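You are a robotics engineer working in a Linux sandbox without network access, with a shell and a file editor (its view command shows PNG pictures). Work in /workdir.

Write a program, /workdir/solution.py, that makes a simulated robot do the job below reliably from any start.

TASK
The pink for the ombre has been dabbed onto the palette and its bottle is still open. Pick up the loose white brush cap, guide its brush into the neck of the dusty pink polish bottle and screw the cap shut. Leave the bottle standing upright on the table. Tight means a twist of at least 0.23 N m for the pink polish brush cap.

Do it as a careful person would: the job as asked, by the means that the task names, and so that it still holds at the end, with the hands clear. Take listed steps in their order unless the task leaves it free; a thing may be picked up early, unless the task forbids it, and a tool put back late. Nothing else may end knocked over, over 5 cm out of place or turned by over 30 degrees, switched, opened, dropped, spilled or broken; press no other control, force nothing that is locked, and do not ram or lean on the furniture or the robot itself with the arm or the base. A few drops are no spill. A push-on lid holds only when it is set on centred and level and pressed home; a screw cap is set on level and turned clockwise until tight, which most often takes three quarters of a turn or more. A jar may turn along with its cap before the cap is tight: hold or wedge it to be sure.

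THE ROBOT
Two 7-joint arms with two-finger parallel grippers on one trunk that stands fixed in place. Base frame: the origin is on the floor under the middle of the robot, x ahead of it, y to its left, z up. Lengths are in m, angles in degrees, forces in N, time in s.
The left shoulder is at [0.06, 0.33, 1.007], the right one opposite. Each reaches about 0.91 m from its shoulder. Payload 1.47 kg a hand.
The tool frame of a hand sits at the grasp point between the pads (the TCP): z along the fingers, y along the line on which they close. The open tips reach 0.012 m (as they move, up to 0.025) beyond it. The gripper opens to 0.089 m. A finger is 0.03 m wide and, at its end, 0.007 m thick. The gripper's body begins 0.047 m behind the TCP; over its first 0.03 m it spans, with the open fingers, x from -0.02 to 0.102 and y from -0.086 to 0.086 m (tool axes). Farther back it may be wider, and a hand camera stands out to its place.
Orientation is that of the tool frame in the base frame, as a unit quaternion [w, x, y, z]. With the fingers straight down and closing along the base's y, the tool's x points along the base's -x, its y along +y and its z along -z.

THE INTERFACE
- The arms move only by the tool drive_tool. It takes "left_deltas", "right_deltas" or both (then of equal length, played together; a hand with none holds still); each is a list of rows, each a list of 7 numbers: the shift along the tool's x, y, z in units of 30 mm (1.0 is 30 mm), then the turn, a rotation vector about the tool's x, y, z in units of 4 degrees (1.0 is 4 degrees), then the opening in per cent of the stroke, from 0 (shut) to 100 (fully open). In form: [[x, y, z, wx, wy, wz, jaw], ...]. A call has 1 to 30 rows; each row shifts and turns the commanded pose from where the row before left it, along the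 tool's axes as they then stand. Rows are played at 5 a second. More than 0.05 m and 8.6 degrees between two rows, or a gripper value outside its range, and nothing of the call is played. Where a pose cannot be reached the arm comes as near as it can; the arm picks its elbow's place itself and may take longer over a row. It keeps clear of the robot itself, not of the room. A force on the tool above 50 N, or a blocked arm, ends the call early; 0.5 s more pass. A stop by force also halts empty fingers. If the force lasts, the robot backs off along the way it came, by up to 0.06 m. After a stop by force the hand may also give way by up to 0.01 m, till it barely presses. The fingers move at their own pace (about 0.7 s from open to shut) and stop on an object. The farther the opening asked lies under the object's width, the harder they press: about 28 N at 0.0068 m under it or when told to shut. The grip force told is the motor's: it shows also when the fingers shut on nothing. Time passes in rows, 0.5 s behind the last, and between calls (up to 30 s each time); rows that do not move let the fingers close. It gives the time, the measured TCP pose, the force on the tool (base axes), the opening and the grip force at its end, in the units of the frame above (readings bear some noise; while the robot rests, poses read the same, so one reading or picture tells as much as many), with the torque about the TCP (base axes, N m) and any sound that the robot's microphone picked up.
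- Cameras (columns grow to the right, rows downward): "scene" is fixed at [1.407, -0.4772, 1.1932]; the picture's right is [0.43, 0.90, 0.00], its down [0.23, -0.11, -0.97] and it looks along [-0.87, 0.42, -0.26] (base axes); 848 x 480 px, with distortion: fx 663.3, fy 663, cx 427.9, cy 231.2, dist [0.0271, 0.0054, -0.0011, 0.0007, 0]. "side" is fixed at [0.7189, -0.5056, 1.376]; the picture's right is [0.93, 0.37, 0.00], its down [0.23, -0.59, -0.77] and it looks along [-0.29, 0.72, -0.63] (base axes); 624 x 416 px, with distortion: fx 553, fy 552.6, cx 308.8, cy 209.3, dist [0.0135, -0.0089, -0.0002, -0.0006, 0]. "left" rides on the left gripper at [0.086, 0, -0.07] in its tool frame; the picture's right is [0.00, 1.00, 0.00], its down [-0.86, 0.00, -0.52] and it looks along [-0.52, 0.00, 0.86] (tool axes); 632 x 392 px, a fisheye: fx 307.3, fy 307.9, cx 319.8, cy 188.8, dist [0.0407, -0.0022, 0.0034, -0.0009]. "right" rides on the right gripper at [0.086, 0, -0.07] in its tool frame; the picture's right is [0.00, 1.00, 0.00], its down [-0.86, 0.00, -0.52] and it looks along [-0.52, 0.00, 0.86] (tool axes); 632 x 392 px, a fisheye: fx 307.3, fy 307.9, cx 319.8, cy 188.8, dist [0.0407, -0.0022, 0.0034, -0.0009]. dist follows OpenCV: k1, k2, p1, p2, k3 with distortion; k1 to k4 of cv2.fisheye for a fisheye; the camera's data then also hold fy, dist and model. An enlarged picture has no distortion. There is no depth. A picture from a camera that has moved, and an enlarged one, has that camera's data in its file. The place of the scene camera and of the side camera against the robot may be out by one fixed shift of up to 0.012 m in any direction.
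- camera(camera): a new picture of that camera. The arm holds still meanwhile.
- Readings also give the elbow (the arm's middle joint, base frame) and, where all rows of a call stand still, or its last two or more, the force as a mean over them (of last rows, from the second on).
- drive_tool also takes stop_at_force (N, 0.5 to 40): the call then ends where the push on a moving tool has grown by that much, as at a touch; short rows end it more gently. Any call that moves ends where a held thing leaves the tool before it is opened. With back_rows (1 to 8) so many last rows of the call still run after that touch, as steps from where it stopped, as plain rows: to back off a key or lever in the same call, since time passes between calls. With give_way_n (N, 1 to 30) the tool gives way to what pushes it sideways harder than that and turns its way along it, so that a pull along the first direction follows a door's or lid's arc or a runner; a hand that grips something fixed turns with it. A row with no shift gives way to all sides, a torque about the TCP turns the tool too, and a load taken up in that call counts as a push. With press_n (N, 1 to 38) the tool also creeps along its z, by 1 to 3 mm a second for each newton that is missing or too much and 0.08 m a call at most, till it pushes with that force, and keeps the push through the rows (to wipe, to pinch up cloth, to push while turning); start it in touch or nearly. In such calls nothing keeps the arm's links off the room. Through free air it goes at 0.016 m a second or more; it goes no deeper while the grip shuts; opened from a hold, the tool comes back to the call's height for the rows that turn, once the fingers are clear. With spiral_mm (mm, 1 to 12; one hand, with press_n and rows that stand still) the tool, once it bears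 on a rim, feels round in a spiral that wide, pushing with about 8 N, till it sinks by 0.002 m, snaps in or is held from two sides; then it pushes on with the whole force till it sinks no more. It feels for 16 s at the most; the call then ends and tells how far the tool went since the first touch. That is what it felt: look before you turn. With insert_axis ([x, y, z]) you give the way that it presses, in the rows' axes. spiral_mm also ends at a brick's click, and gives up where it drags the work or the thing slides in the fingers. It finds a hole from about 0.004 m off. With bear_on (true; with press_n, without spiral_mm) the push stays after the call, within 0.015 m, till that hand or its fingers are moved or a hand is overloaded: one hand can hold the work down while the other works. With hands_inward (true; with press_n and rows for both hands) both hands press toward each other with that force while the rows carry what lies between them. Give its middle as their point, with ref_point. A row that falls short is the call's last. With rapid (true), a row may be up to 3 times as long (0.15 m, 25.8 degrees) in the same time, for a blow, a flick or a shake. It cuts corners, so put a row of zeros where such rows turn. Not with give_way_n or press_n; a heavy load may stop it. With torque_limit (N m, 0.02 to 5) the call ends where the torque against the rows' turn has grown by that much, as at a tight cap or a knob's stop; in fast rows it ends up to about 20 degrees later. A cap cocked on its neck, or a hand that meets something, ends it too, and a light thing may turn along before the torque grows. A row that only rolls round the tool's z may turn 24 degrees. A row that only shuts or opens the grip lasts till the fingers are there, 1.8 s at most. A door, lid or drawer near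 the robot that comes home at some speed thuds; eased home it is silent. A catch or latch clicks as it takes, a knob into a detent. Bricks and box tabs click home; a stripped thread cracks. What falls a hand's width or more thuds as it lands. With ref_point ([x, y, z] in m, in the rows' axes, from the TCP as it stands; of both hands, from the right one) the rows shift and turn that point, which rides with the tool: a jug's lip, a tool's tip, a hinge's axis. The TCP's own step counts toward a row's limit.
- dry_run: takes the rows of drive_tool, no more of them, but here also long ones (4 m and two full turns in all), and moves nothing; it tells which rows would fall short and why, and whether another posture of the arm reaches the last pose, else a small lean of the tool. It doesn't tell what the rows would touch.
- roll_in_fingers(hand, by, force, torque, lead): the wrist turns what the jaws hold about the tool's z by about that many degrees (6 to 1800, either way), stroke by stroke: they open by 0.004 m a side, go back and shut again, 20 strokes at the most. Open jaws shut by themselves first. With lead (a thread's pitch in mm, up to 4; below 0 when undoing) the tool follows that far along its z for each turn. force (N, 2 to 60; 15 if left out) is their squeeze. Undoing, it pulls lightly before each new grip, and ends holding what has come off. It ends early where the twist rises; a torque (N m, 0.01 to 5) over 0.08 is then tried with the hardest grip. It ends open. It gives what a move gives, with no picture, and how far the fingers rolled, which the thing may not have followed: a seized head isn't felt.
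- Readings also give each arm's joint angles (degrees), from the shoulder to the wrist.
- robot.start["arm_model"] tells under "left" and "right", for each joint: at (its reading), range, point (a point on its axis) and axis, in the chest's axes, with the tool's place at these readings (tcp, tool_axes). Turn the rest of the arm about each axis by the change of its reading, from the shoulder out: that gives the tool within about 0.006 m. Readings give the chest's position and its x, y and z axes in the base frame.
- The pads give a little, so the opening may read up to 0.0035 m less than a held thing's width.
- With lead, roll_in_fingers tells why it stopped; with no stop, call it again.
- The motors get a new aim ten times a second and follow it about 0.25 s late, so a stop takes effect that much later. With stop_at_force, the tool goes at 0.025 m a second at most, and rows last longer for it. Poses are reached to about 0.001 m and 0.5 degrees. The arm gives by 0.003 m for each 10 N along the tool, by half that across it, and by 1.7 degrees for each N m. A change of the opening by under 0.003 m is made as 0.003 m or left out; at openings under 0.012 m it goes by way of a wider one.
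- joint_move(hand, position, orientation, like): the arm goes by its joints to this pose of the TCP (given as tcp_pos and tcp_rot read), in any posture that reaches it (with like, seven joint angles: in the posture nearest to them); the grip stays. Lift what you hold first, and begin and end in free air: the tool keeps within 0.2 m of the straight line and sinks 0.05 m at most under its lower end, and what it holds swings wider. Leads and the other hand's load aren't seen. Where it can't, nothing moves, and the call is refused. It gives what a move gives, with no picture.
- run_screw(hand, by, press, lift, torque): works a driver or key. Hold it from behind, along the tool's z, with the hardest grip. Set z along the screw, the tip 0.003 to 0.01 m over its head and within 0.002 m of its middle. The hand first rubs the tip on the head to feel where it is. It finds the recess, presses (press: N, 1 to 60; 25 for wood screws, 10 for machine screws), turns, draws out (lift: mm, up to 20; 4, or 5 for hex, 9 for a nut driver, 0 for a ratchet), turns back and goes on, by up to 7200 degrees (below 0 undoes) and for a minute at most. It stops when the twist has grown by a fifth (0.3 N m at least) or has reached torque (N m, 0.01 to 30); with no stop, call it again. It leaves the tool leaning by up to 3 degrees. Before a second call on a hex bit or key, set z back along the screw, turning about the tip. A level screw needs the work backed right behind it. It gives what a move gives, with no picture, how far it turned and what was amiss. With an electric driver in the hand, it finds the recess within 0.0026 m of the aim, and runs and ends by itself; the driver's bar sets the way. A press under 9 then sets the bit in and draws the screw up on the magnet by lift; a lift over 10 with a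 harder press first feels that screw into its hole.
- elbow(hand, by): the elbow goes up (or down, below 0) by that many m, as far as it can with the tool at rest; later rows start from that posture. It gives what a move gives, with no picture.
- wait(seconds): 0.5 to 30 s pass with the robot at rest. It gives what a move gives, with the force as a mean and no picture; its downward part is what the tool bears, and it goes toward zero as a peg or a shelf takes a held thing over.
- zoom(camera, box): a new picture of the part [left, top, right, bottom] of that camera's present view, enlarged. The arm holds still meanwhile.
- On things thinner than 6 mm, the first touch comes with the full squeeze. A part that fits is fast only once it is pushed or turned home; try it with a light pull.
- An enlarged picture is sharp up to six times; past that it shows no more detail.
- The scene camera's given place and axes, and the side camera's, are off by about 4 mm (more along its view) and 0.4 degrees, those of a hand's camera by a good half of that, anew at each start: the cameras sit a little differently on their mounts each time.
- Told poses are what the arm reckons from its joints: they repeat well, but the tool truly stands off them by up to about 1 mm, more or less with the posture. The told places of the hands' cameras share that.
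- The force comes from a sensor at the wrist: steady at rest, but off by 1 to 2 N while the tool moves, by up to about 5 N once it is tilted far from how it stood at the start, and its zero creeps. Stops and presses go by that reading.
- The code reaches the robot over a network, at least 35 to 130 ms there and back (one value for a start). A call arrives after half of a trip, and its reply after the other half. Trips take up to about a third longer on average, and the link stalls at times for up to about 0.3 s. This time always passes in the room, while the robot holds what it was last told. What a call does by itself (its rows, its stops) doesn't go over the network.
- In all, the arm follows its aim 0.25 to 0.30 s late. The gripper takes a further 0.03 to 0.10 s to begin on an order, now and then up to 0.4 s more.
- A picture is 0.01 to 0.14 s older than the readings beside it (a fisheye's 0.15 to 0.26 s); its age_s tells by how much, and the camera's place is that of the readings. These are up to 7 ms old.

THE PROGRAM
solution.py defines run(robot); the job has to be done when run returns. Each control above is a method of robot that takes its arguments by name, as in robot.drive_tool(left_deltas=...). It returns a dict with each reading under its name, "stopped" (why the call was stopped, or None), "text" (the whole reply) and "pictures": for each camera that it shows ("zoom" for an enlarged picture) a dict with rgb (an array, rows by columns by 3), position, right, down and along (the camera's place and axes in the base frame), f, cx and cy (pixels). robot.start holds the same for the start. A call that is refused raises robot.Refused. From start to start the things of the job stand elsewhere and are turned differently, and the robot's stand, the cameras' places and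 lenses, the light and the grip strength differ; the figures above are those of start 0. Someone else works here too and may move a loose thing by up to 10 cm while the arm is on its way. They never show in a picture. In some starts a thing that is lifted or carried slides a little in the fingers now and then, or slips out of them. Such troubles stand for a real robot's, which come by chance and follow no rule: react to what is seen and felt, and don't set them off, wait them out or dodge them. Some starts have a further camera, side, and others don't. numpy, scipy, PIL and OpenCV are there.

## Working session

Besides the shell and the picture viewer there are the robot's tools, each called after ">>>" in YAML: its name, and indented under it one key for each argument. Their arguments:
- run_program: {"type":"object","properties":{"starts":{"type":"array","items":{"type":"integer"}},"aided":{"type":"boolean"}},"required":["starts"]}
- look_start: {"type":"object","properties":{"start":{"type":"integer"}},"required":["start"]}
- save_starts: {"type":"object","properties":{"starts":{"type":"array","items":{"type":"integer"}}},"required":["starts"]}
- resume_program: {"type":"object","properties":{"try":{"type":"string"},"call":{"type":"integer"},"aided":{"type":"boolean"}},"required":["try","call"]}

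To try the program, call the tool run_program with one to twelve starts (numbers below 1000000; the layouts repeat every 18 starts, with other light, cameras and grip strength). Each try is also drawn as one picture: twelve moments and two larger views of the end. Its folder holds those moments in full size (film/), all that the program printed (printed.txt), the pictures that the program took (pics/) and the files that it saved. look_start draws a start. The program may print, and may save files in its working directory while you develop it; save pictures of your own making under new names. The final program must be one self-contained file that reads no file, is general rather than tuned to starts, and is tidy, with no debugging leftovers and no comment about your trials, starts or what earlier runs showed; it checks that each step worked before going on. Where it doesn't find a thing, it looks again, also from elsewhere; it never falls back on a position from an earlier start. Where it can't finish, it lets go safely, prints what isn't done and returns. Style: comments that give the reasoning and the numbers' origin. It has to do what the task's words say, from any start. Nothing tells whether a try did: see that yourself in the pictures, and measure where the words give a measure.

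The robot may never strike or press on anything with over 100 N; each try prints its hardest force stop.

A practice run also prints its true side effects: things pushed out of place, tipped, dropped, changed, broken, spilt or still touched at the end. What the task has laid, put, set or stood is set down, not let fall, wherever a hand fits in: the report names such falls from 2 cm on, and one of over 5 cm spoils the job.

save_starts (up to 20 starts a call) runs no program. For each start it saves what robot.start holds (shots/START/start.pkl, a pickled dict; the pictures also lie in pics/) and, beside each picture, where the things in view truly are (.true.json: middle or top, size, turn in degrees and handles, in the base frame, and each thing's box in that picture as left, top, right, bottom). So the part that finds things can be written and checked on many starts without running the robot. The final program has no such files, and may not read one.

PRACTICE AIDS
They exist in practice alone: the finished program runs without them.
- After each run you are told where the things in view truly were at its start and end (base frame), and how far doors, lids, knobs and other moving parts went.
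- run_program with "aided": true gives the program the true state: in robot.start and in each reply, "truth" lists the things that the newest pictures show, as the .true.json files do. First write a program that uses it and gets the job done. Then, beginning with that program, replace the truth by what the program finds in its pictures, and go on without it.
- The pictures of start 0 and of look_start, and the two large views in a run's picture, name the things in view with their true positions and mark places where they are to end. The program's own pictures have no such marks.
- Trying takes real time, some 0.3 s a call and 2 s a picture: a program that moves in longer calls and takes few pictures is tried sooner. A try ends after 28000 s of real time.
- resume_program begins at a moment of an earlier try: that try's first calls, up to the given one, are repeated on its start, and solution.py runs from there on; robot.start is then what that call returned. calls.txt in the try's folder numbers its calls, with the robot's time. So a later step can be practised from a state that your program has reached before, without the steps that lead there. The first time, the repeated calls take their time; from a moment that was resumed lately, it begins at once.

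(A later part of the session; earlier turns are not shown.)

```bash
cd /workdir; sed -n 520,1100p dev/main.py
```

```text
    HOLD_POINT = np.array([0.0, 0.0, tip_reach(0.032) - 0.011])
    HOLD_HEIGHT = 0.023
    HOLD_OPENING = 0.06
    CAP_OPENING = 0.036  # 6 mm a side: a finger fits between the cap and what lies next to it
    CAP_GRIP = CAP_TOP - 0.0135  # from the brush's tip to the middle of the pads' touch

    def __init__(self, robot):
        self.robot = robot
        self.readings = dict(robot.start)
        self.left, self.right = Arm(robot, self.readings, "left"), Arm(robot, self.readings, "right")
        self.foot = None            # where the bottle stands; its z is the table's
        self.home = None            # where it stood when it was first taken
        self.cap = None             # the lying cap as last seen: its brush's tip and the way that points
        self.cap_hint = None        # where it left the fingers
        self.brush = None           # tip and way of the held brush, in the right tool's axes
        self.on_neck = False        # the brush is in the bottle

    # ---- the bottle

    def hold_heading(self, foot):
        return self.left.bearing(foot) + HOLD_SLANT

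    def hold_pose(self, foot, back=0.0, above=0.0):
        heading = self.hold_heading(foot)
        rotation = attitude(heading, HOLD_DIP)
        point = foot + (self.HOLD_HEIGHT + above) * UP - back * level(heading)
        return point - rotation @ self.HOLD_POINT, rotation

    def foot_in_hand(self):
        position, rotation = self.left.pose
        return np.append((position + rotation @ self.HOLD_POINT)[:2], self.foot[2])

    def work_place(self):
        """The bottle is closed where it stands if both arms have all their moves there."""
        handy = (flat_distance(self.foot, SHOULDERS["right"]) < 0.70
                 and flat_distance(self.foot, SHOULDERS["left"]) < 0.76 and self.foot[1] > -0.1)
        return self.foot if handy else np.append(WORK_SPOT, self.foot[2])

    def see_bottle(self, radius):
        """Look at the bottle's place; gives the foot seen there, or None, and the view."""
        view = self.left.look_at(self.foot + 0.035 * UP, radius)
        feet = bottles_in(view)
        return min(feet, key=lambda seen: np.linalg.norm(seen - self.foot), default=None), view

    def search_bottle(self):
        """Look with every camera, and with the left hand's from further places."""
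        for heading in (None, -45, -80, -15):
            if heading is not None:
                self.left.go(np.array([0.45, 0.2, 1.0]), attitude(heading, 30))
            foot = bottle_in_any([View(self.robot.camera(camera=name)["pictures"][name])
                                  for name in self.robot.start["pictures"]])
            if foot is not None:
                return foot
        raise Trouble("the pink bottle was not found")

    def take_bottle(self):
        """Close the left hand on the standing bottle. Every stage looks anew, as it may be moved."""
        left = self.left
        self.park(self.right)
        for _ in range(8):
            if self.foot is None:
                self.foot = self.search_bottle()
            left.opening = self.HOLD_OPENING
            left.go(*self.hold_pose(self.foot, back=0.09, above=0.13))
            seen = self.see_bottle(0.13)[0]
            if seen is None:
                self.foot = self.search_bottle()
                continue
            self.foot = seen
            left.go(*self.hold_pose(self.foot, back=0.02, above=0.065))
            seen = self.see_bottle(0.045)[0]
            if seen is not None and np.linalg.norm(seen - self.foot) < 0.025 and self.straddle(seen):
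                return
            left.shift(0.07 * UP)
        raise Trouble("the left hand did not get hold of the bottle")

    def straddle(self, foot):
        """Lower the open fingers beside the bottle till they touch the table, then take it."""
        left = self.left
        left.go(*self.hold_pose(foot, above=0.06))
        touched = left.feel(self.hold_pose(foot, above=-0.025)[0], force=3)
        position, rotation = left.pose
        table = (position + rotation @ low_corner(self.HOLD_OPENING))[2]
        if not touched or abs(table - foot[2]) > 0.012:  # that was not the table
            return False
        self.foot = np.append(foot[:2], table)
        left.go(*self.hold_pose(self.foot))
        return self.close_on_bottle()

    def close_on_bottle(self):
        """With the bottle between the open fingers: centre them on it, shut them and check the width."""
        seen, view = self.see_bottle(0.04)
        if seen is None:
            return False
        # The table's height is known by now, which gives a better range than the bottle's width.
        foot = view.on_plane(view.project(seen + 0.04 * UP), self.foot + 0.04 * UP, UP)[0] - 0.04 * UP
        if np.linalg.norm(foot - self.foot) > 0.015:
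            return False
        self.left.go(*self.hold_pose(foot), step=0.004)
        if self.left.shut(0.033):
            self.foot = self.foot_in_hand()
        else:
            self.left.open(self.HOLD_OPENING)
        return self.left.holding

    def carry_bottle(self, place):
        """Carry the held bottle upright and low to a place, stand it there and open the fingers."""
        left = self.left
        try:
            left.shift(0.012 * UP, step=0.004)  # over the flat things on the table
            left.go(*self.hold_pose(np.append(place[:2], self.foot[2]), above=0.012), step=0.012, turn=3)
            left.feel(left.aim[0] - 0.02 * UP, force=3, step=0.002)
        except Slipped:
            pass  # it now stands by the fingers, short of the place
        left.open(self.HOLD_OPENING)
        self.foot = self.foot_in_hand()

    def hold_bottle(self, place=None):
        """Have the left hand hold the bottle at a place, by default where it can be worked on."""
        for _ in range(4):
            if not self.left.holding:
                self.take_bottle()
            goal = self.work_place() if place is None else place
            if flat_distance(self.foot, goal) < 0.025:
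                return
            self.carry_bottle(goal)  # letting go stands it flat, however it has slid in the fingers
            if not self.close_on_bottle():
                self.leave_bottle()
        raise Trouble("the bottle could not be carried")

    def leave_bottle(self):
        """Let go and draw the left hand back to where its camera overlooks the bottle."""
        left = self.left
        if left.pose[0][2] < self.foot[2] + 0.1:
            left.open(self.HOLD_OPENING)
            left.shift(0.02 * UP - 0.05 * level(self.hold_heading(self.foot)), step=0.01)
            left.go(*self.hold_pose(self.foot, back=0.16, above=0.16))

    def find_mouth(self):
        return mouth_in(self.left.look_at(self.foot + BOTTLE_HEIGHT * UP, 0.016), self.foot)

    # ---- the lying cap

    def park(self, arm):
        """Put a hand on its own side, camera up, high over all that stands on the table."""
        sign = 1 if arm is self.right else -1
        place = np.array([0.56, -0.32 * sign, 0.97])
        arm.opening = self.CAP_OPENING
        if arm.read("joint angles")[6] > 0:  # the shortest turn might wind the last joint to its end
            arm.go(place, attitude(10 * sign, 80))
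        arm.go(place, attitude(90 if arm is self.right else -60, PICK_DIP))

    def lookouts(self):
        """Go from one viewpoint to the next, giving the arm whose camera is there."""
        left, right = self.left, self.right
        self.park(right)
        yield right
        yield left
        for heading in (90, 45):
            right.go(self.foot - 0.16 * level(heading) + 0.17 * UP, attitude(heading, PICK_DIP))
            yield right
        self.park(right)
        self.leave_bottle()  # the cap may lie under that hand
        yield left
        self.park(left)
        yield left
        for place, heading in (([0.55, -0.1, 0.97], 70), ([0.5, -0.5, 0.97], 60), ([0.5, -0.25, 0.97], 10)):
            right.go(np.array(place), attitude(heading, PICK_DIP))
            yield right

    def search_cap(self):
        first = np.append(WORK_SPOT + [0.05, -0.2], self.foot[2]) if self.cap_hint is None else self.cap_hint
        for arm in self.lookouts():
            for view in arm.scan(first):
                cap = lying_cap_in(view, self.foot[2])
                if cap is not None:
                    return cap
        raise Trouble("the brush cap was not found")

    def cap_middle(self):
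        return self.cap[0] - self.CAP_GRIP * self.cap[1]

    def grasp_pose(self, middle, heading, dip, above=0.0):
        """The pads' low corners go 2 mm over the table; the steeper the hand, the farther back they lie."""
        rotation = attitude(heading, dip)
        corner = middle - HALF_FINGER * (dip - 45) / 45 * level(heading)
        return np.append(corner[:2], self.foot[2] + 0.002 + above) - rotation @ low_corner(2 * CAP_RADIUS), rotation

    def grab_cap(self, arm, heading, dip, sense):
        """Take the lying cap, looking twice on the way down. Tells whether the hand holds it."""
        skew = wrapped(heading - heading_of(sense * self.cap[1]))  # shutting turns the cap into line
        opening = arm.opening = self.CAP_OPENING + 0.0005 * abs(skew)

        def pose(above):
            return self.grasp_pose(self.cap_middle(), heading_of(sense * self.cap[1]) + skew, dip, above)

        for above, radius, allowed in ((0.09, 0.08, 0.03), (0.04, 0.045, 0.008)):
            arm.go(*pose(above))
            (tip, way), self.cap_hint = self.cap, self.cap_middle()
            self.cap = lying_cap_in(arm.look_at(tip - 0.03 * way, radius), self.foot[2])
            if self.cap is None or np.linalg.norm(self.cap[0] - tip) > allowed or self.cap[1] @ way < 0.95:
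                arm.shift((0.1 - above) * UP)
                return False
        arm.go(*pose(0.03))
        arm.feel(pose(0)[0])
        if np.linalg.norm(arm.pose[0] - pose(0)[0]) < 0.005 and arm.shut(2 * CAP_RADIUS):
            return True
        arm.open(opening)
        arm.shift(0.1 * UP)
        return False

    def hanging_grasps(self):
        """The right hand's grasps from which the brush can be hung, clear of the left hand."""
        middle = self.cap_middle()
        for skew in (0, -25):  # turned outward, the arm reaches 8 cm farther
            heading = heading_of(self.cap[1]) + skew
            if (50 < heading < 125 and middle[1] < self.work_place()[1] - 0.055
                    and flat_distance(middle, self.foot) > 0.09
                    and self.right.reaches(*(self.grasp_pose(middle, heading, PICK_DIP, above) for above in (0.09, 0)))):
                yield Grasp(self.right, heading, PICK_DIP, 1)

    def laying_place(self):
        """A place to the bottle's right, at which the cap is easily taken."""
        return np.array([WORK_SPOT[0] - 0.01, min(self.foot[1], self.work_place()[1]) - 0.15, self.foot[2]])

    def laying_poses(self, grasp, final):
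        """From over the cap, turning in two halves to the final heading, to over the laying place."""
        start, end = self.cap_middle(), self.laying_place()
        return [self.grasp_pose(start + part * (end - start), grasp.heading + part * (final - grasp.heading),
                                grasp.dip, above=0.07) for part in (0, 0.5, 1)]

    def laying_grasps(self):
        """Grasps of either hand that bring the cap to the laying place, each with its final heading.

        Best are those from straight above that can also turn the brush to the left. Failing
        that the cap is only brought nearer, and turned in the next round.
        """
        middle = self.cap_middle()
        for turning, skew, dip, arm in product((True, False), (0, -25, 25), (90, 70, 55), (self.right, self.left)):
            for sense in (1, -1):
                slant = wrapped(heading_of(sense * self.cap[1]) + skew - arm.bearing(middle))
                grasp = Grasp(arm, arm.bearing(middle) + slant, dip, sense)
                final = 90 * sense if turning else grasp.heading
                if abs(slant) <= 90 and arm.reaches(*self.laying_poses(grasp, final)):
                    yield grasp, final

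    def lay_cap_handy(self, failures):
        """Bring a cap that lies awkwardly to the laying place, with its brush pointing left."""
        if flat_distance(self.cap_middle(), self.foot) < 0.075:  # no room for the fingers' links
            y = self.cap_middle()[1]  # along the table's edge, never toward it
            self.hold_bottle(np.array([self.foot[0], y + np.copysign(0.1, self.foot[1] + 0.01 - y)]))
        self.leave_bottle()
        self.park(self.left)
        self.park(self.right)
        choices = [choice for _, choice in zip(range(failures + 1), self.laying_grasps())]
        if not choices:
            raise Trouble("the brush cap lies out of reach")
        grasp, final = choices[-1]
        arm = grasp.arm
        if self.grab_cap(*grasp):
            for pose in self.laying_poses(grasp, final):
                arm.go(*pose, step=0.02, turn=6)
            self.put_cap_down(arm)
            way = grasp.sense * level(final)
            self.cap = self.laying_place() + CAP_RADIUS * UP + self.CAP_GRIP * way, way
            laid = True
        else:
            laid = False
        self.park(arm)
        return laid

    def put_cap_down(self, arm):
        """From 7 cm over the table: lower the level cap till it touches, and let go."""
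        arm.feel(arm.aim[0] - 0.074 * UP, force=3)
        arm.open(self.CAP_OPENING)
        arm.shift(0.1 * UP)

    def take_cap(self):
        """Get the cap into the right hand with its brush hanging down, and the bottle into the left."""
        right, failures = self.right, 0
        for _ in range(10):
            self.cap = self.cap or self.search_cap()
            grasps = list(self.hanging_grasps())
            if failures >= 2 or not grasps:
                failures = 0 if self.lay_cap_handy(failures // 2) else failures + 1
                continue
            self.hold_bottle()
            if not self.grab_cap(*grasps[0]):
                failures += 1
                continue
            position, rotation = right.pose
            way = level(heading_of(rotation[:, 2]))
            self.brush = (self.cap_middle() + self.CAP_GRIP * way - position) @ rotation * [1, 0, 1], way @ rotation
            right.shift(0.06 * UP, step=0.012)
            self.roll_hand(camera_up=False)
            return
        raise Trouble("the right hand did not get hold of the cap")

    def roll_hand(self, camera_up):
        """Roll the right hand by half a turn, in the sense its last joint allows, 10 cm over the table."""
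        place = self.laying_place() + 0.1 * UP
        self.right.go(place, attitude(90, 45) @ turned(UP, 90))
        self.right.go(place, attitude(90, PICK_DIP if camera_up else 90 - PICK_DIP, camera_up))

    def lay_cap_back(self):
        """Lay the hanging cap on the table."""
        right = self.right
        right.go(np.append(self.laying_place()[:2], right.aim[0][2]), attitude(90, 90 - PICK_DIP, camera_up=False))
        self.roll_hand(camera_up=True)
        right.go(*self.grasp_pose(self.laying_place(), 90, PICK_DIP, above=0.07))
        self.put_cap_down(right)
        self.cap, self.cap_hint = None, self.laying_place()

    # ---- into the bottle

    def stroke_heading(self, slant):
        return self.right.bearing(self.foot) + slant

    def hanging_pose(self, tip, slant):
        """The right hand's pose that has the brush hang straight down with its tip at a point."""
        rotation = attitude(self.stroke_heading(slant), 90 - PICK_DIP, camera_up=False)
        rotation = Rotation.align_vectors([-UP], [rotation @ self.brush[1]])[0].as_matrix() @ rotation
        return tip - rotation @ self.brush[0], rotation

    def look_at_brush(self):
        """See the brush with both hand cameras; a second, wider look allows for a slide in the fingers."""
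        position, rotation = self.right.pose
        tip, way = position + rotation @ self.brush[0], rotation @ self.brush[1]
        for wider in (0.0, 0.02):
            left_view = self.left.look_at(tip - 0.005 * way, 0.02 + wider)
            right_view = self.right.look_at((tip + self.foot + 0.052 * UP) / 2, 0.036 + wider)
            by_left, by_right = held_brush_in(left_view, tip, way), held_brush_in(right_view, tip, way)
            if by_left and by_right:
                return Look(position, rotation, left_view.position, by_left, right_view.position, by_right,
                            neck_in(right_view, self.foot))
        return None

    def aim_brush(self, mouth_seen):
        """Measure the brush's place in the fingers; gives the mouth as the right arm reckons it, or None.

        The first look has the two cameras well apart in heading, which shows the brush's lean.
        The second is from the heading at which the cap goes on. In both the brush hangs a
        little beyond and above the mouth, so that neither camera sees pink before pink.
        """
        looks, beyond = [], level(self.hold_heading(self.foot))
        for slant, offset in ((STROKE_TO, 0.025 * beyond + 0.012 * UP), (STROKE_FROM, 0.017 * beyond + 0.02 * UP)):
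            self.right.go(*self.hanging_pose(mouth_seen + offset, slant))
            looks.append(self.look_at_brush())
            if looks[-1] is None:
                return None
            tip, way, mouth, misfit = reckon(looks, mouth_seen, *self.brush, self.foot[2])
            if misfit > 4:  # the cap moved between the looks, or one of them saw something else
                return None
            self.brush = tip, way
        return mouth

    def set_cap_on(self, mouth):
        """Lower the brush through the mouth and the cap down the neck. Tells whether it is on the thread."""
        right = self.right
        position, rotation = self.hanging_pose(mouth + 0.005 * UP, STROKE_FROM)
        right.go(position, rotation, step=0.006)
        right.settle(position)

        def rim_depth():
            return position[2] - right.pose[0][2] - 0.005 - CAP_RIM

        self.on_neck = True
        if not right.feel(right.aim[0] - (0.005 + CAP_RIM - 0.003) * UP, force=3):
            right.settle(np.append(position[:2], right.pose[0][2]))
            # The thread begins 9 mm down the neck, so by 16 mm the cap has to bear on something.
            bears = right.feel(right.aim[0] - 0.019 * UP, step=0.001)
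            print("rim depth", rim_depth())
            if bears and rim_depth() < 0.006:
                # The bore has half a millimetre of play, so the rim may bear on the lip: feel it in.
                right.follow([right.aim] * 3, press_n=5, spiral_mm=2.5, insert_axis=[*map(float, -UP @ right.aim[1])])
                right.aim = right.pose
                print("rim depth after spiral", rim_depth())
            if bears and rim_depth() > 0.006:
                return True
        return not self.draw_brush_out(position[2] + 0.012)

    def draw_brush_out(self, height):
        """Raise the right hand to a height. Tells whether it got there; if not, the thread holds the cap."""
        self.on_neck = self.right.feel(np.append(self.right.aim[0][:2], height), force=5)
        return not self.on_neck

    def take_cap_from_neck(self):
        """Take hold of a cap that has dropped into the bottle. Tells whether it was there."""
        right = self.right
        right.open(0.05)  # it may lean
        position, rotation = self.stroke_pose(self.foot, STROKE_FROM)
        right.go(position + 0.02 * UP - 0.05 * rotation[:, 2], rotation)
        right.go(position + 0.004 * UP - 0.04 * rotation[:, 2])
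        if not right.feel(position + 0.004 * UP) and right.shut(2 * CAP_RADIUS):
            position, rotation = right.pose
            self.brush = (self.foot + (RIM_HEIGHT + 0.004 - CAP_RIM) * UP - position) @ rotation, -UP @ rotation
            return True
        self.leave_cap()
        return False

    def insert_brush(self, mouth_seen):
        """With the brush hanging: aim it and set the cap on, or else lay the cap down to take it anew."""
        for _ in range(4):
            mouth = self.aim_brush(mouth_seen)
            if mouth is not None and self.set_cap_on(mouth):
                return True
        self.lay_cap_back()
        return False

    # ---- turning

    def stroke_pose(self, axis, slant):
        """As the cap is picked up: the pads' middle line meets its axis 2 mm past their tips, 6 mm over its rim."""
        rotation = attitude(self.stroke_heading(slant), 90 - PICK_DIP, camera_up=False)
        point = np.append(axis[:2], self.foot[2] + RIM_HEIGHT + 0.006)
        return point - rotation[:, 2] * (tip_reach(2 * CAP_RADIUS) + 0.002), rotation

    def twists(self, axis):
        return np.array([-self.left.twist_about(self.foot), self.right.twist_about(axis)])

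    def screw_cap(self):
        """Turn the cap clockwise in strokes till both wrists feel it tight. Gives twist and turn."""
        right, total, seated = self.right, 0.0, False
        position, rotation = right.pose
        axis = position + rotation @ (self.brush[0] - self.CAP_GRIP * self.brush[1])
        slack = self.twists(axis)
        while total < 900:
            done, peak, stalled = 0.0, 0.0, 0
            while done < STROKE_FROM - STROKE_TO:
                # At the seat the twist grows by 0.014 N m a degree, so a long step can't overshoot.
                step = min(3 if seated else 12, STROKE_FROM - STROKE_TO - done)
                right.swing(axis, -step, rise=-PITCH * step / 360)
                done += step
                twist = np.mean(self.twists(axis) - slack)
                print("twist", total + done, np.round(self.twists(axis) - slack, 3), self.left.read("ft_force"), self.right.read("ft_force"))
                seated = twist > 0.1 or (seated and done < 12)
                stalled = stalled + 1 if TIGHT < twist < peak + 0.01 else 0
                peak = max(peak, twist)
                if twist > TWIST_AIM or stalled >= 4:
                    return peak, total + done
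            total += done
            right.open(self.CAP_OPENING)
            slack = self.twists(axis)
            right.swing(axis, done, turn=8)
            right.go(*self.stroke_pose(axis, STROKE_FROM))
            slack = (slack + self.twists(axis)) / 2
            if not right.shut(2 * CAP_RADIUS):
                raise Slipped("the cap is no longer on the bottle")
        raise Trouble("the cap did not get tight")

    def leave_cap(self):
        right = self.right
        right.open(0.045)
        right.shift(-0.05 * right.aim[1][:, 2], step=0.01)
        right.go(self.laying_place() + 0.16 * UP, attitude(90, 90 - PICK_DIP, camera_up=False))

    # ---- all of it

    def put_cap_on(self):
        """From wherever the cap is, bring it onto the bottle's thread. Tells whether that worked."""
        self.hold_bottle()
        mouth_seen = self.find_mouth()
        camera_down = self.right.aim[1][2, 0] < -0.3  # so the cap has just been lost over the bottle
        if mouth_seen is None and camera_down and self.take_cap_from_neck():
            if not self.draw_brush_out(self.right.aim[0][2] + 0.06):
                return True
            self.right.shift(0.025 * level(self.hold_heading(self.foot)))
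        else:
            self.take_cap()
        mouth_seen = self.find_mouth()
        return self.insert_brush(self.foot + BOTTLE_HEIGHT * UP if mouth_seen is None else mouth_seen)

    def recover(self):
        """After the cap has slipped away: note where that was, and draw the empty hand back."""
        holder = min((self.left, self.right), key=lambda arm: arm.read("gripper_width"))
        self.cap, self.cap_hint, self.on_neck = None, np.append(holder.pose[0][:2], self.foot[2]), False
        holder.opening = self.CAP_OPENING
        holder.shift(-0.08 * holder.aim[1][:, 2])

    def do(self):
        self.foot = bottle_in_any([View(picture) for picture in self.robot.start["pictures"].values()])
        self.take_bottle()
        self.home = self.foot
        for _ in range(6):
            try:
                if self.put_cap_on():
                    print("tight", self.screw_cap())
                    break
            except Slipped:
                self.recover()
        else:
            raise Trouble("the cap could not be put on")
        self.leave_cap()
        if flat_distance(self.foot, self.home) > 0.02:
            self.carry_bottle(self.home)
        self.leave_bottle()
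        print("final", self.see_bottle(0.05)[0])


def run(robot):
    job = Job(robot)
    try:
        job.do()
    except (Trouble, robot.Refused) as trouble:
        print("Not done:", trouble)
```

```bash
cd /workdir; ls runs/015_start0; grep -n "set_cap_on" -A60 runs/015_start0/dev.log | cut -c1-260 | head -150; cat runs/015_start0/printed.txt | head -100
```

```text
calls.txt
dev.log
film
film.png
pics
printed.txt
solution.py
91:> set_cap_on [0.5595 0.1006 0.815 ]
92-  #34 t=46.5 right n=4 p=[0.5684, 0.0851, 0.8778] F=[-1.3, -0.2, -1.7] w=0.0236 g=27.7 q=[ 174  -60 -126   72   -2   66   88]
93-  #35 t=47.3 right n=1 p=[0.5691, 0.0846, 0.8801] F=[-1.2, -0.1, -1.7] w=0.0236 g=27.7 q=[ 174  -60 -126   72   -2   66   88]
94-  #36 t=48.1 right n=1 p=[0.569, 0.0845, 0.8797] F=[-1.2, -0.1, -1.9] w=0.0236 g=27.9 q=[ 174  -60 -126   72   -2   66   88]
95-  #37 t=48.9 right n=1 p=[0.569, 0.0845, 0.8798] F=[-1.2, 0.0, -1.8] w=0.0236 g=27.7 q=[ 174  -60 -126   72   -2   66   88]
96-  #38 t=51.4 right n=10 p=[0.5699, 0.0846, 0.843] F=[-1.3, -0.2, -1.3] w=0.0236 g=27.6 q=[ 175  -63 -127   73   -4   63   86]
97-  #39 t=53.3 right n=20 p=[0.57, 0.085, 0.8419] F=[-1.1, -0.4, -1.0] w=0.0236 g=28.4 q=[ 175  -63 -127   73   -4   63   86] stopped in row 6 (right hand): the force on the tool changed by as much as was asked; the commanded pose now lies on the row's line, 
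98-  #40 t=60.2 right n=3 p=[0.568, 0.0875, 0.835] F=[-0.7, -0.9, -0.9] w=0.0236 g=28.0 q=[ 175  -64 -126   74   -4   62   86] the right tool went since the first touch: [-0.0024, 0.0023, -0.0066] stopped in row 3 (right hand): it sank and bears again, or is h
99-> draw_brush_out 0.8922668427406727
100-  #41 t=61.3 right n=15 p=[0.5689, 0.0879, 0.8419] F=[-1.6, -0.5, 4.1] w=0.0236 g=27.9 q=[ 174  -64 -126   74   -4   62   86] stopped in row 3 (right hand): the force on the tool changed by as much as was asked; the commanded pose now lies on the row's lin
101-< draw_brush_out False foot [0.5598 0.1002 0.7604]
102:< set_cap_on True foot [0.5598 0.1002 0.7604]
103-< insert_brush True foot [0.5598 0.1002 0.7604]
104-< put_cap_on True foot [0.5598 0.1002 0.7604]
105-> screw_cap
106-  #42 t=62.5 right n=3 p=[0.5663, 0.0864, 0.8423] F=[-0.3, -1.0, 4.0] w=0.0236 g=28.0 q=[ 169  -58 -125   88   -2   46   94]
107-  #43 t=63.7 right n=3 p=[0.5632, 0.0858, 0.8423] F=[-1.3, -0.8, 5.2] w=0.0236 g=28.1 q=[ 166  -53 -125   99    1   32  101]
108-  #44 t=64.9 right n=3 p=[0.5597, 0.0857, 0.8422] F=[-1.0, -0.8, 4.7] w=0.0236 g=27.9 q=[ 166  -48 -126  108    5   18  109]
109-  #45 t=66.0 right n=3 p=[0.5557, 0.0864, 0.8421] F=[-0.9, -0.9, 5.4] w=0.0236 g=28.6 q=[ 170  -43 -130  115    9    5  118]
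110-  #46 t=67.0 right n=1 p=[0.5528, 0.0856, 0.836] F=[-1.9, -0.4, -1.6] w=0.0356 g=0.1 q=[ 171  -43 -130  115    9    5  118]
111-  #47 t=68.0 right n=2 p=[0.5531, 0.0855, 0.8362] F=[-1.6, -0.3, -1.5] w=0.0356 g=0.0 q=[ 171  -43 -130  115    9    5  118]
112-  #48 t=69.8 right n=6 p=[0.5698, 0.0865, 0.8363] F=[-1.3, 0.0, -1.6] w=0.0356 g=0.1 q=[ 174  -64 -125   74   -6   61   86]
113-  #49 t=70.5 right n=1 p=[0.5699, 0.0885, 0.8332] F=[-1.3, 0.0, -1.6] w=0.0356 g=0.0 q=[ 175  -64 -126   74   -7   61   88]
114-  #50 t=71.7 right n=1 p=[0.5681, 0.0893, 0.8334] F=[-2.5, -0.6, -1.4] w=0.0244 g=27.6 q=[ 175  -63 -126   74   -7   61   89]
115-  #51 t=72.7 right n=2 p=[0.5681, 0.0892, 0.8333] F=[-2.7, -0.3, -1.4] w=0.0244 g=28.3 q=[ 175  -63 -126   74   -7   61   89]
116-  #52 t=73.8 right n=3 p=[0.5654, 0.0871, 0.833] F=[-3.4, -1.3, -1.5] w=0.0244 g=27.4 q=[ 170  -58 -126   87   -5   46   96]
117-  #53 t=75.0 right n=3 p=[0.562, 0.0861, 0.8335] F=[-2.7, -0.5, -1.8] w=0.0244 g=27.8 q=[ 168  -53 -126   98   -2   33  105]
118-  #54 t=76.2 right n=3 p=[0.5591, 0.086, 0.833] F=[-1.9, -0.2, -1.8] w=0.0244 g=27.9 q=[ 168  -48 -128  106    1   20  114]
119-  #55 t=77.4 right n=3 p=[0.5552, 0.0862, 0.8333] F=[-1.4, 0.4, -1.0] w=0.0244 g=28.1 q=[ 173  -42 -133  113    5    8  124]
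120-  #56 t=78.4 right n=1 p=[0.555, 0.0856, 0.8334] F=[-1.5, -1.5, -0.5] w=0.0364 g=0.4 q=[ 173  -42 -133  113    5    8  124]
121-  #57 t=79.3 right n=2 p=[0.555, 0.0856, 0.8335] F=[-1.9, -2.0, -0.6] w=0.0364 g=0.1 q=[ 173  -42 -133  113    5    8  124]
122-  #58 t=81.9 right n=6 p=[0.5705, 0.0886, 0.8333] F=[-1.5, -0.2, -1.3] w=0.0364 g=0.0 q=[ 175  -64 -126   73   -8   62   89]
123-  #59 t=82.7 right n=1 p=[0.569, 0.0895, 0.8329] F=[-1.1, 0.0, -1.6] w=0.0364 g=0.1 q=[ 175  -64 -125   73   -9   62   89]
124-  #60 t=83.7 right n=1 p=[0.5688, 0.0893, 0.8329] F=[-1.9, -1.0, -1.5] w=0.0244 g=28.3 q=[ 175  -64 -125   73   -9   62   89]
125-  #61 t=84.7 right n=2 p=[0.5687, 0.0893, 0.8329] F=[-2.5, -1.2, -1.4] w=0.0244 g=28.3 q=[ 175  -64 -125   73   -9   62   89]
126-  #62 t=85.8 right n=3 p=[0.5656, 0.0874, 0.8326] F=[-3.8, -2.3, -1.7] w=0.0244 g=28.2 q=[ 170  -59 -125   87   -6   47   97]
127-  #63 t=87.0 right n=3 p=[0.5625, 0.0861, 0.8326] F=[-3.9, -1.4, -1.8] w=0.0244 g=28.1 q=[ 167  -54 -126   98   -4   33  106]
128-  #64 t=88.3 right n=3 p=[0.5591, 0.0864, 0.8334] F=[-2.8, -0.2, -1.8] w=0.0244 g=27.7 q=[ 168  -48 -128  107   -1   19  116]
129-  #65 t=90.3 right n=3 p=[0.5555, 0.0873, 0.8334] F=[-1.0, -1.4, -0.4] w=0.0244 g=27.6 q=[ 172  -43 -132  113    2    8  126]
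130-  #66 t=91.3 right n=1 p=[0.5546, 0.0876, 0.833] F=[-1.1, -1.0, 1.0] w=0.0364 g=0.2 q=[ 172  -43 -132  113    2    8  126]
131-  #67 t=92.3 right n=2 p=[0.5548, 0.0874, 0.8335] F=[-0.8, -0.6, 0.3] w=0.036 g=0.1 q=[ 172  -43 -132  113    2    8  126]
132-  #68 t=94.2 right n=6 p=[0.5686, 0.0899, 0.8322] F=[-1.3, -0.2, -1.6] w=0.036 g=0.0 q=[ 175  -65 -124   73  -10   62   89]
133-  #69 t=95.0 right n=1 p=[0.5687, 0.09, 0.8323] F=[-1.4, -0.2, -1.6] w=0.036 g=0.1 q=[ 175  -65 -124   73  -10   62   90]
134-  #70 t=96.0 right n=1 p=[0.5681, 0.0897, 0.8324] F=[-3.2, -2.0, -0.7] w=0.024 g=27.6 q=[ 175  -65 -124   73  -10   62   90]
135-  #71 t=97.0 right n=2 p=[0.5681, 0.0897, 0.8324] F=[-3.3, -1.9, -0.8] w=0.024 g=27.8 q=[ 175  -65 -124   73  -10   62   90]
136-  #72 t=98.2 right n=3 p=[0.5653, 0.0874, 0.8324] F=[-3.4, -1.7, -1.3] w=0.024 g=27.4 q=[ 169  -60 -124   87   -8   47   98]
137-  #73 t=99.3 right n=3 p=[0.5618, 0.0862, 0.8323] F=[-3.2, -1.1, -1.9] w=0.024 g=28.3 q=[ 167  -54 -125   98   -6   33  107]
138-  #74 t=100.5 right n=3 p=[0.5584, 0.0865, 0.8318] F=[-2.3, -0.9, -1.8] w=0.024 g=28.1 q=[ 167  -49 -127  107   -3   19  117]
139-  #75 t=101.7 right n=3 p=[0.5559, 0.0861, 0.8318] F=[-0.2, -1.9, -1.4] w=0.024 g=27.9 q=[ 172  -44 -132  113    0    8  127]
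140-  #76 t=102.7 right n=1 p=[0.555, 0.0866, 0.8335] F=[-1.0, -1.1, 1.1] w=0.036 g=0.2 q=[ 172  -43 -132  113    0    8  127]
141-  #77 t=103.7 right n=2 p=[0.5551, 0.0867, 0.8337] F=[-1.1, -1.0, 1.2] w=0.036 g=0.0 q=[ 172  -43 -132  113    0    8  127]
142-  #78 t=105.4 right n=6 p=[0.569, 0.0893, 0.8318] F=[-1.1, -0.1, -1.5] w=0.036 g=0.0 q=[ 174  -66 -123   74  -11   61   90]
143-  #79 t=106.2 right n=1 p=[0.5676, 0.0899, 0.8319] F=[-1.2, -0.1, -1.5] w=0.036 g=0.1 q=[ 174  -65 -124   74  -11   62   90]
144-  #80 t=107.2 right n=1 p=[0.5674, 0.0896, 0.832] F=[-2.7, -1.1, -0.9] w=0.0244 g=28.1 q=[ 174  -65 -124   74  -11   62   90]
145-  #81 t=108.2 right n=2 p=[0.5674, 0.0896, 0.832] F=[-3.0, -1.4, -0.8] w=0.0244 g=28.4 q=[ 174  -65 -124   74  -11   62   90]
146-  #82 t=109.0 right n=1 p=[0.5668, 0.0892, 0.8317] F=[-2.6, -1.5, -1.0] w=0.0244 g=27.7 q=[ 173  -64 -123   77  -10   58   93]
147-  #83 t=109.7 right n=1 p=[0.5663, 0.089, 0.8318] F=[-2.7, -1.1, -1.2] w=0.0244 g=27.9 q=[ 171  -63 -123   81  -10   54   95]
148-  #84 t=110.5 right n=1 p=[0.5654, 0.0882, 0.832] F=[-2.2, -1.0, -1.7] w=0.0244 g=27.5 q=[ 170  -61 -123   84   -9   51   97]
149-  #85 t=111.3 right n=1 p=[0.5646, 0.0879, 0.8318] F=[-2.2, -0.3, -1.4] w=0.0244 g=27.6 q=[ 169  -60 -123   87   -9   47   99]
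150-  #86 t=112.5 right n=3 p=[0.5616, 0.087, 0.8319] F=[-0.5, -0.2, -2.0] w=0.0244 g=27.9 q=[ 166  -55 -124   98   -7   32  109]
151-  #87 t=113.7 right n=3 p=[0.5589, 0.0865, 0.8318] F=[0.6, 0.4, -1.7] w=0.0244 g=28.0 q=[ 167  -50 -127  106   -4   20  118]
152-  #88 t=114.8 right n=3 p=[0.5559, 0.0866, 0.8316] F=[2.0, -0.5, -1.7] w=0.0244 g=27.6 q=[ 172  -44 -132  113   -1    8  128]
153-  #89 t=116.2 right n=1 p=[0.5556, 0.0862, 0.8328] F=[-1.5, -1.7, 1.1] w=0.0364 g=0.1 q=[ 172  -43 -132  113   -1    8  128]
154-  #90 t=117.2 right n=2 p=[0.5555, 0.086, 0.8329] F=[-1.7, -1.9, 1.3] w=0.0364 g=0.0 q=[ 172  -43 -132  113   -1    8  128]
155-  #91 t=119.0 right n=6 p=[0.5691, 0.0905, 0.832] F=[-1.5, -0.5, -1.6] w=0.0364 g=0.0 q=[ 174  -66 -123   73  -12   61   91]
156-  #92 t=120.6 right n=1 p=[0.5672, 0.0903, 0.8329] F=[-1.4, 0.0, -1.3] w=0.0364 g=0.1 q=[ 173  -65 -123   75  -12   60   91]
157-  #93 t=121.5 right n=1 p=[0.5668, 0.0902, 0.8329] F=[-2.9, -1.3, -1.2] w=0.0236 g=28.6 q=[ 173  -65 -123   75  -12   61   91]
158-  #94 t=122.5 right n=2 p=[0.5668, 0.0901, 0.8329] F=[-3.5, -1.5, -1.5] w=0.0236 g=28.0 q=[ 173  -65 -123   75  -12   61   91]
159-  #95 t=123.3 right n=1 p=[0.5662, 0.0896, 0.8328] F=[-3.2, -1.4, -1.2] w=0.0236 g=28.1 q=[ 172  -64 -122   78  -11   57   93]
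160-  #96 t=124.1 right n=1 p=[0.5655, 0.0891, 0.8324] F=[-2.3, -0.9, -1.5] w=0.0236 g=27.2 q=[ 170  -63 -122   82  -11   53   95]
161-  #97 t=124.9 right n=1 p=[0.5651, 0.089, 0.8326] F=[-2.0, -0.6, -1.5] w=0.0236 g=28.0 q=[ 169  -62 -122   85  -10   50   98]
162-  #98 t=125.6 right n=1 p=[0.564, 0.0881, 0.8327] F=[-1.8, 0.6, -1.4] w=0.0236 g=27.6 q=[ 168  -60 -123   88  -10   46  100]
rim depth -0.0011331572593272984
rim depth after spiral 0.005766842740672719
twist 12.0 [-0.002 -0.032] [-5.4 -0.8 -5.1] [-0.3 -1.   4. ]
twist 24.0 [-0.016 -0.046] [-4.8 -0.6 -5.9] [-1.3 -0.8  5.2]
twist 36.0 [-0.033 -0.058] [-5.4 -0.8 -5.7] [-1.  -0.8  4.7]
twist 48.0 [ 0.01  -0.012] [-4.9 -1.1 -6. ] [-0.9 -0.9  5.4]
twist 60.0 [ 0.052 -0.047] [-2.2 -0.5  0.5] [-3.4 -1.3 -1.5]
twist 72.0 [ 0.032 -0.031] [-3.1 -0.8  1.2] [-2.7 -0.5 -1.8]
twist 84.0 [ 0.016 -0.055] [-4.3 -1.3  1.2] [-1.9 -0.2 -1.8]
twist 96.0 [ 0.04  -0.057] [-4.9 -1.6  0.2] [-1.4  0.4 -1. ]
twist 108.0 [-0.012 -0.067] [-2.1  0.7  1.2] [-3.8 -2.3 -1.7]
twist 120.0 [-0.026 -0.083] [-2.2  0.1  1. ] [-3.9 -1.4 -1.8]
twist 132.0 [-0.004 -0.077] [-3.4 -1.3  0.6] [-2.8 -0.2 -1.8]
twist 144.0 [-0.031 -0.031] [-5.4 -0.2 -0.6] [-1.  -1.4 -0.4]
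twist 156.0 [0.001 0.039] [-2.2 -0.2  0.5] [-3.4 -1.7 -1.3]
twist 168.0 [ 0.04  -0.034] [-3.3 -0.3  0.9] [-3.2 -1.1 -1.9]
twist 180.0 [ 0.084 -0.013] [-3.8 -0.5  1.5] [-2.3 -0.9 -1.8]
twist 192.0 [0.215 0.158] [-6.   0.1  1.5] [-0.2 -1.9 -1.4]
twist 195.0 [-0.031  0.011] [-3.1  0.   0.6] [-2.6 -1.5 -1. ]
twist 198.0 [-0.064  0.013] [-3.  -0.7  0.6] [-2.7 -1.1 -1.2]
twist 201.0 [-0.021 -0.03 ] [-3.7 -0.9  1.3] [-2.2 -1.  -1.7]
twist 204.0 [ 0.006 -0.045] [-3.8 -1.1  0.6] [-2.2 -0.3 -1.4]
twist 216.0 [-0.001 -0.038] [-5.3 -1.3  1.1] [-0.5 -0.2 -2. ]
twist 228.0 [0.042 0.012] [-6.7 -1.9  1.9] [ 0.6  0.4 -1.7]
twist 240.0 [0.18  0.207] [-8.2 -1.3  1.5] [ 2.  -0.5 -1.7]
twist 243.0 [ 0.033 -0.014] [-2.5 -0.2  0.8] [-3.2 -1.4 -1.2]
twist 246.0 [0.034 0.002] [-3.3 -0.6  0.6] [-2.3 -0.9 -1.5]
twist 249.0 [0.029 0.008] [-3.6 -0.9  1.1] [-2.  -0.6 -1.5]
twist 252.0 [ 0.024 -0.024] [-4.5 -1.8  0.6] [-1.8  0.6 -1.4]
twist 264.0 [ 0.038 -0.039] [-6.2 -2.   1.1] [-0.1  0.4 -1.9]
twist 276.0 [0.056 0.01 ] [-7.1 -2.8  1.2] [ 1.1  1.3 -1.8]
twist 288.0 [0.149 0.138] [-8.4 -2.4  1.4] [ 2.2  0.6 -1.6]
twist 291.0 [-0.026  0.025] [-3.2 -0.2 -0.4] [-2.8 -1.1 -0.5]
twist 294.0 [-0.02   0.012] [-3.5 -0.6  0.4] [-2.3 -1.  -1. ]
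twist 297.0 [-0.024  0.021] [-4.3 -1.5 -0.3] [-1.3 -0.2 -0.9]
twist 300.0 [-0.    -0.009] [-4.9 -1.6  0.4] [-1.4  0.2 -1.3]
twist 312.0 [0.011 0.011] [-6.6 -2.6  0.8] [ 0.5  0.9 -1.8]
twist 324.0 [ 0.011 -0.008] [-7.7 -2.8  0.7] [ 1.3  1.5 -1.9]
twist 336.0 [0.179 0.156] [-8.5 -2.2  0.9] [ 2.8  0.5 -1.5]
twist 339.0 [0.045 0.023] [-4.7 -1.6  0.3] [-1.1  0.6 -1.2]
twist 342.0 [ 0.036 -0.059] [-5.2 -2.9  1.6] [-0.4  0.7 -1.3]
twist 345.0 [ 0.029 -0.   ] [-6.2 -2.7  1.6] [ 0.2  0.7 -1.5]
twist 348.0 [0.026 0.039] [-7.1 -3.2  1.5] [ 1.4  1.2 -1.8]
twist 360.0 [ 0.07 -0.  ] [-8.4 -2.7  1.7] [ 2.2  1.4 -1.8]
twist 372.0 [0.068 0.032] [-9.8 -3.2  2.6] [ 3.1  1.8 -1.7]
twist 384.0 [0.178 0.139] [-11.2  -3.    2.6] [ 4.9  1.3 -1.6]
twist 387.0 [0.009 0.015] [-7.4 -3.   1. ] [ 1.5  1.4 -1.4]
twist 390.0 [0.031 0.025] [-7.5 -2.7  0.8] [ 1.5  1.4 -1.7]
twist 393.0 [0.026 0.044] [-7.7 -3.4  1.2] [ 2.   1.9 -1.6]
twist 396.0 [0.025 0.024] [-8.  -3.5  1.4] [ 2.   2.  -1.6]
twist 408.0 [ 0.058 -0.001] [-9.  -3.7  1.5] [ 3.1  2.1 -1.8]
twist 420.0 [0.037 0.053] [-10.5  -3.8   1.7] [ 4.2  2.2 -1.5]
twist 432.0 [0.096 0.12 ] [-12.3  -3.4   2.2] [ 6.   1.6 -1.8]
twist 435.0 [0.021 0.05 ] [-7.  -2.9  1.6] [ 1.5  1.5 -1.5]
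twist 438.0 [0.016 0.054] [-7.4 -3.1  1.5] [ 1.8  1.4 -1.5]
twist 441.0 [0.043 0.059] [-8.3 -3.3  1.8] [ 2.6  2.2 -1.5]
twist 444.0 [0.028 0.018] [-8.7 -3.5  1.9] [ 2.7  1.7 -1.9]
twist 456.0 [0.097 0.032] [-8.8 -3.8  2.1] [ 3.1  2.4 -2.1]
twist 468.0 [0.059 0.057] [-11.2  -4.1   1.9] [ 4.9  2.7 -1.7]
twist 480.0 [0.056 0.082] [-12.6  -4.5   3. ] [ 6.1  2.8 -1.5]
twist 492.0 [0.033 0.013] [-8.3 -3.3  2.1] [ 2.2  1.5 -1.5]
twist 504.0 [0.037 0.054] [-10.3  -4.5   2.2] [ 4.3  2.7 -1.8]
twist 516.0 [0.067 0.09 ] [-11.5  -5.    2.5] [ 5.5  3.1 -1.6]
twist 528.0 [0.05  0.079] [-13.5  -4.3   3.1] [ 7.   2.7 -1.7]
twist 540.0 [0.082 0.09 ] [-9.6 -4.7  1.9] [ 4.   2.6 -1.6]
twist 552.0 [0.11  0.073] [-11.   -4.4   2.8] [ 5.   3.1 -1.6]
twist 564.0 [0.251 0.207] [-12.6  -4.9   2.5] [ 6.6  3.4 -1.6]
twist 567.0 [0.311 0.23 ] [-13.5  -4.6   3.6] [ 7.3  3.3 -1.9]
twist 570.0 [0.224 0.202] [-13.6  -4.7   2.8] [ 7.6  3.1 -1.8]
twist 573.0 [0.156 0.138] [-14.2  -4.8   2.9] [ 7.8  2.8 -1.7]
twist 576.0 [0.095 0.117] [-14.3  -5.3   3.4] [ 8.1  3.1 -1.3]
twist 579.0 [0.071 0.073] [-9.5 -4.2  2.1] [ 3.6  2.6 -1.6]
twist 582.0 [0.059 0.06 ] [-9.5 -4.1  1.9] [ 3.5  2.1 -1.6]
twist 585.0 [0.041 0.099] [-10.4  -4.9   2.7] [ 4.5  3.  -1.7]
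twist 588.0 [0.093 0.071] [-10.6  -5.    2.2] [ 4.6  3.7 -1.8]
twist 600.0 [0.098 0.101] [-11.6  -5.    2.6] [ 6.   3.2 -2. ]
twist 612.0 [0.232 0.191] [-13.5  -5.    3.4] [ 7.3  3.4 -1.8]
twist 615.0 [0.208 0.225] [-13.8  -5.5   3.3] [ 7.5  3.6 -1.8]
twist 618.0 [0.227 0.17 ] [-14.4  -5.3   3.5] [ 7.9  3.6 -1.7]
twist 621.0 [0.12  0.142] [-14.7  -5.3   3.4] [ 8.3  3.4 -1.6]
twist 624.0 [0.144 0.151] [-14.7  -5.    3.9] [ 8.7  3.  -1.8]
twist 627.0 [0.052 0.058] [-10.1  -5.6   2.7] [ 3.9  4.  -1.6]
twist 630.0 [0.091 0.069] [-10.5  -5.7   2.7] [ 4.6  4.3 -1.5]
twist 633.0 [0.096 0.078] [-11.4  -6.3   3.3] [ 5.6  4.6 -1.7]
twist 636.0 [0.072 0.052] [-11.8  -6.2   3.1] [ 5.5  4.6 -1.7]
twist 648.0 [0.105 0.054] [-12.9  -6.8   3. ] [ 6.6  5.6 -1.6]
twist 660.0 [0.215 0.203] [-14.7  -6.8   4.4] [ 8.1  5.4 -1.6]
twist 663.0 [0.223 0.189] [-15.3  -6.4   4.3] [ 9.   5.1 -1.8]
twist 666.0 [0.149 0.111] [-15.1  -6.9   3.6] [ 8.7  5.2 -1.7]
twist 669.0 [0.135 0.106] [-15.9  -7.1   3.8] [ 9.8  5.6 -1.9]
twist 672.0 [0.223 0.252] [-16.2  -6.2   4.2] [ 9.9  4.4 -1.6]
twist 675.0 [0.018 0.076] [-10.8  -4.4   2.7] [ 4.9  2.9 -1.7]
twist 678.0 [0.075 0.038] [-11.   -4.7   2. ] [ 5.   3.  -1.6]
twist 681.0 [0.039 0.07 ] [-10.8  -4.4   2.3] [ 5.1  2.4 -1.6]
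twist 684.0 [0.034 0.052] [-11.4  -4.9   2.2] [ 5.2  3.1 -1.6]
twist 696.0 [0.035 0.042] [-13.1  -5.    2.8] [ 6.6  3.3 -1.9]
twist 708.0 [0.127 0.088] [-13.8  -5.3   3.3] [ 7.6  3.7 -1.8]
twist 711.0 [0.09  0.158] [-15.1  -5.6   3.6] [ 8.8  3.9 -1.6]
twist 714.0 [0.142 0.161] [-15.3  -5.5   3.6] [ 9.1  4.1 -1.4]
twist 717.0 [0.131 0.129] [-15.3  -5.2   3.7] [ 9.   3.4 -1.7]
```

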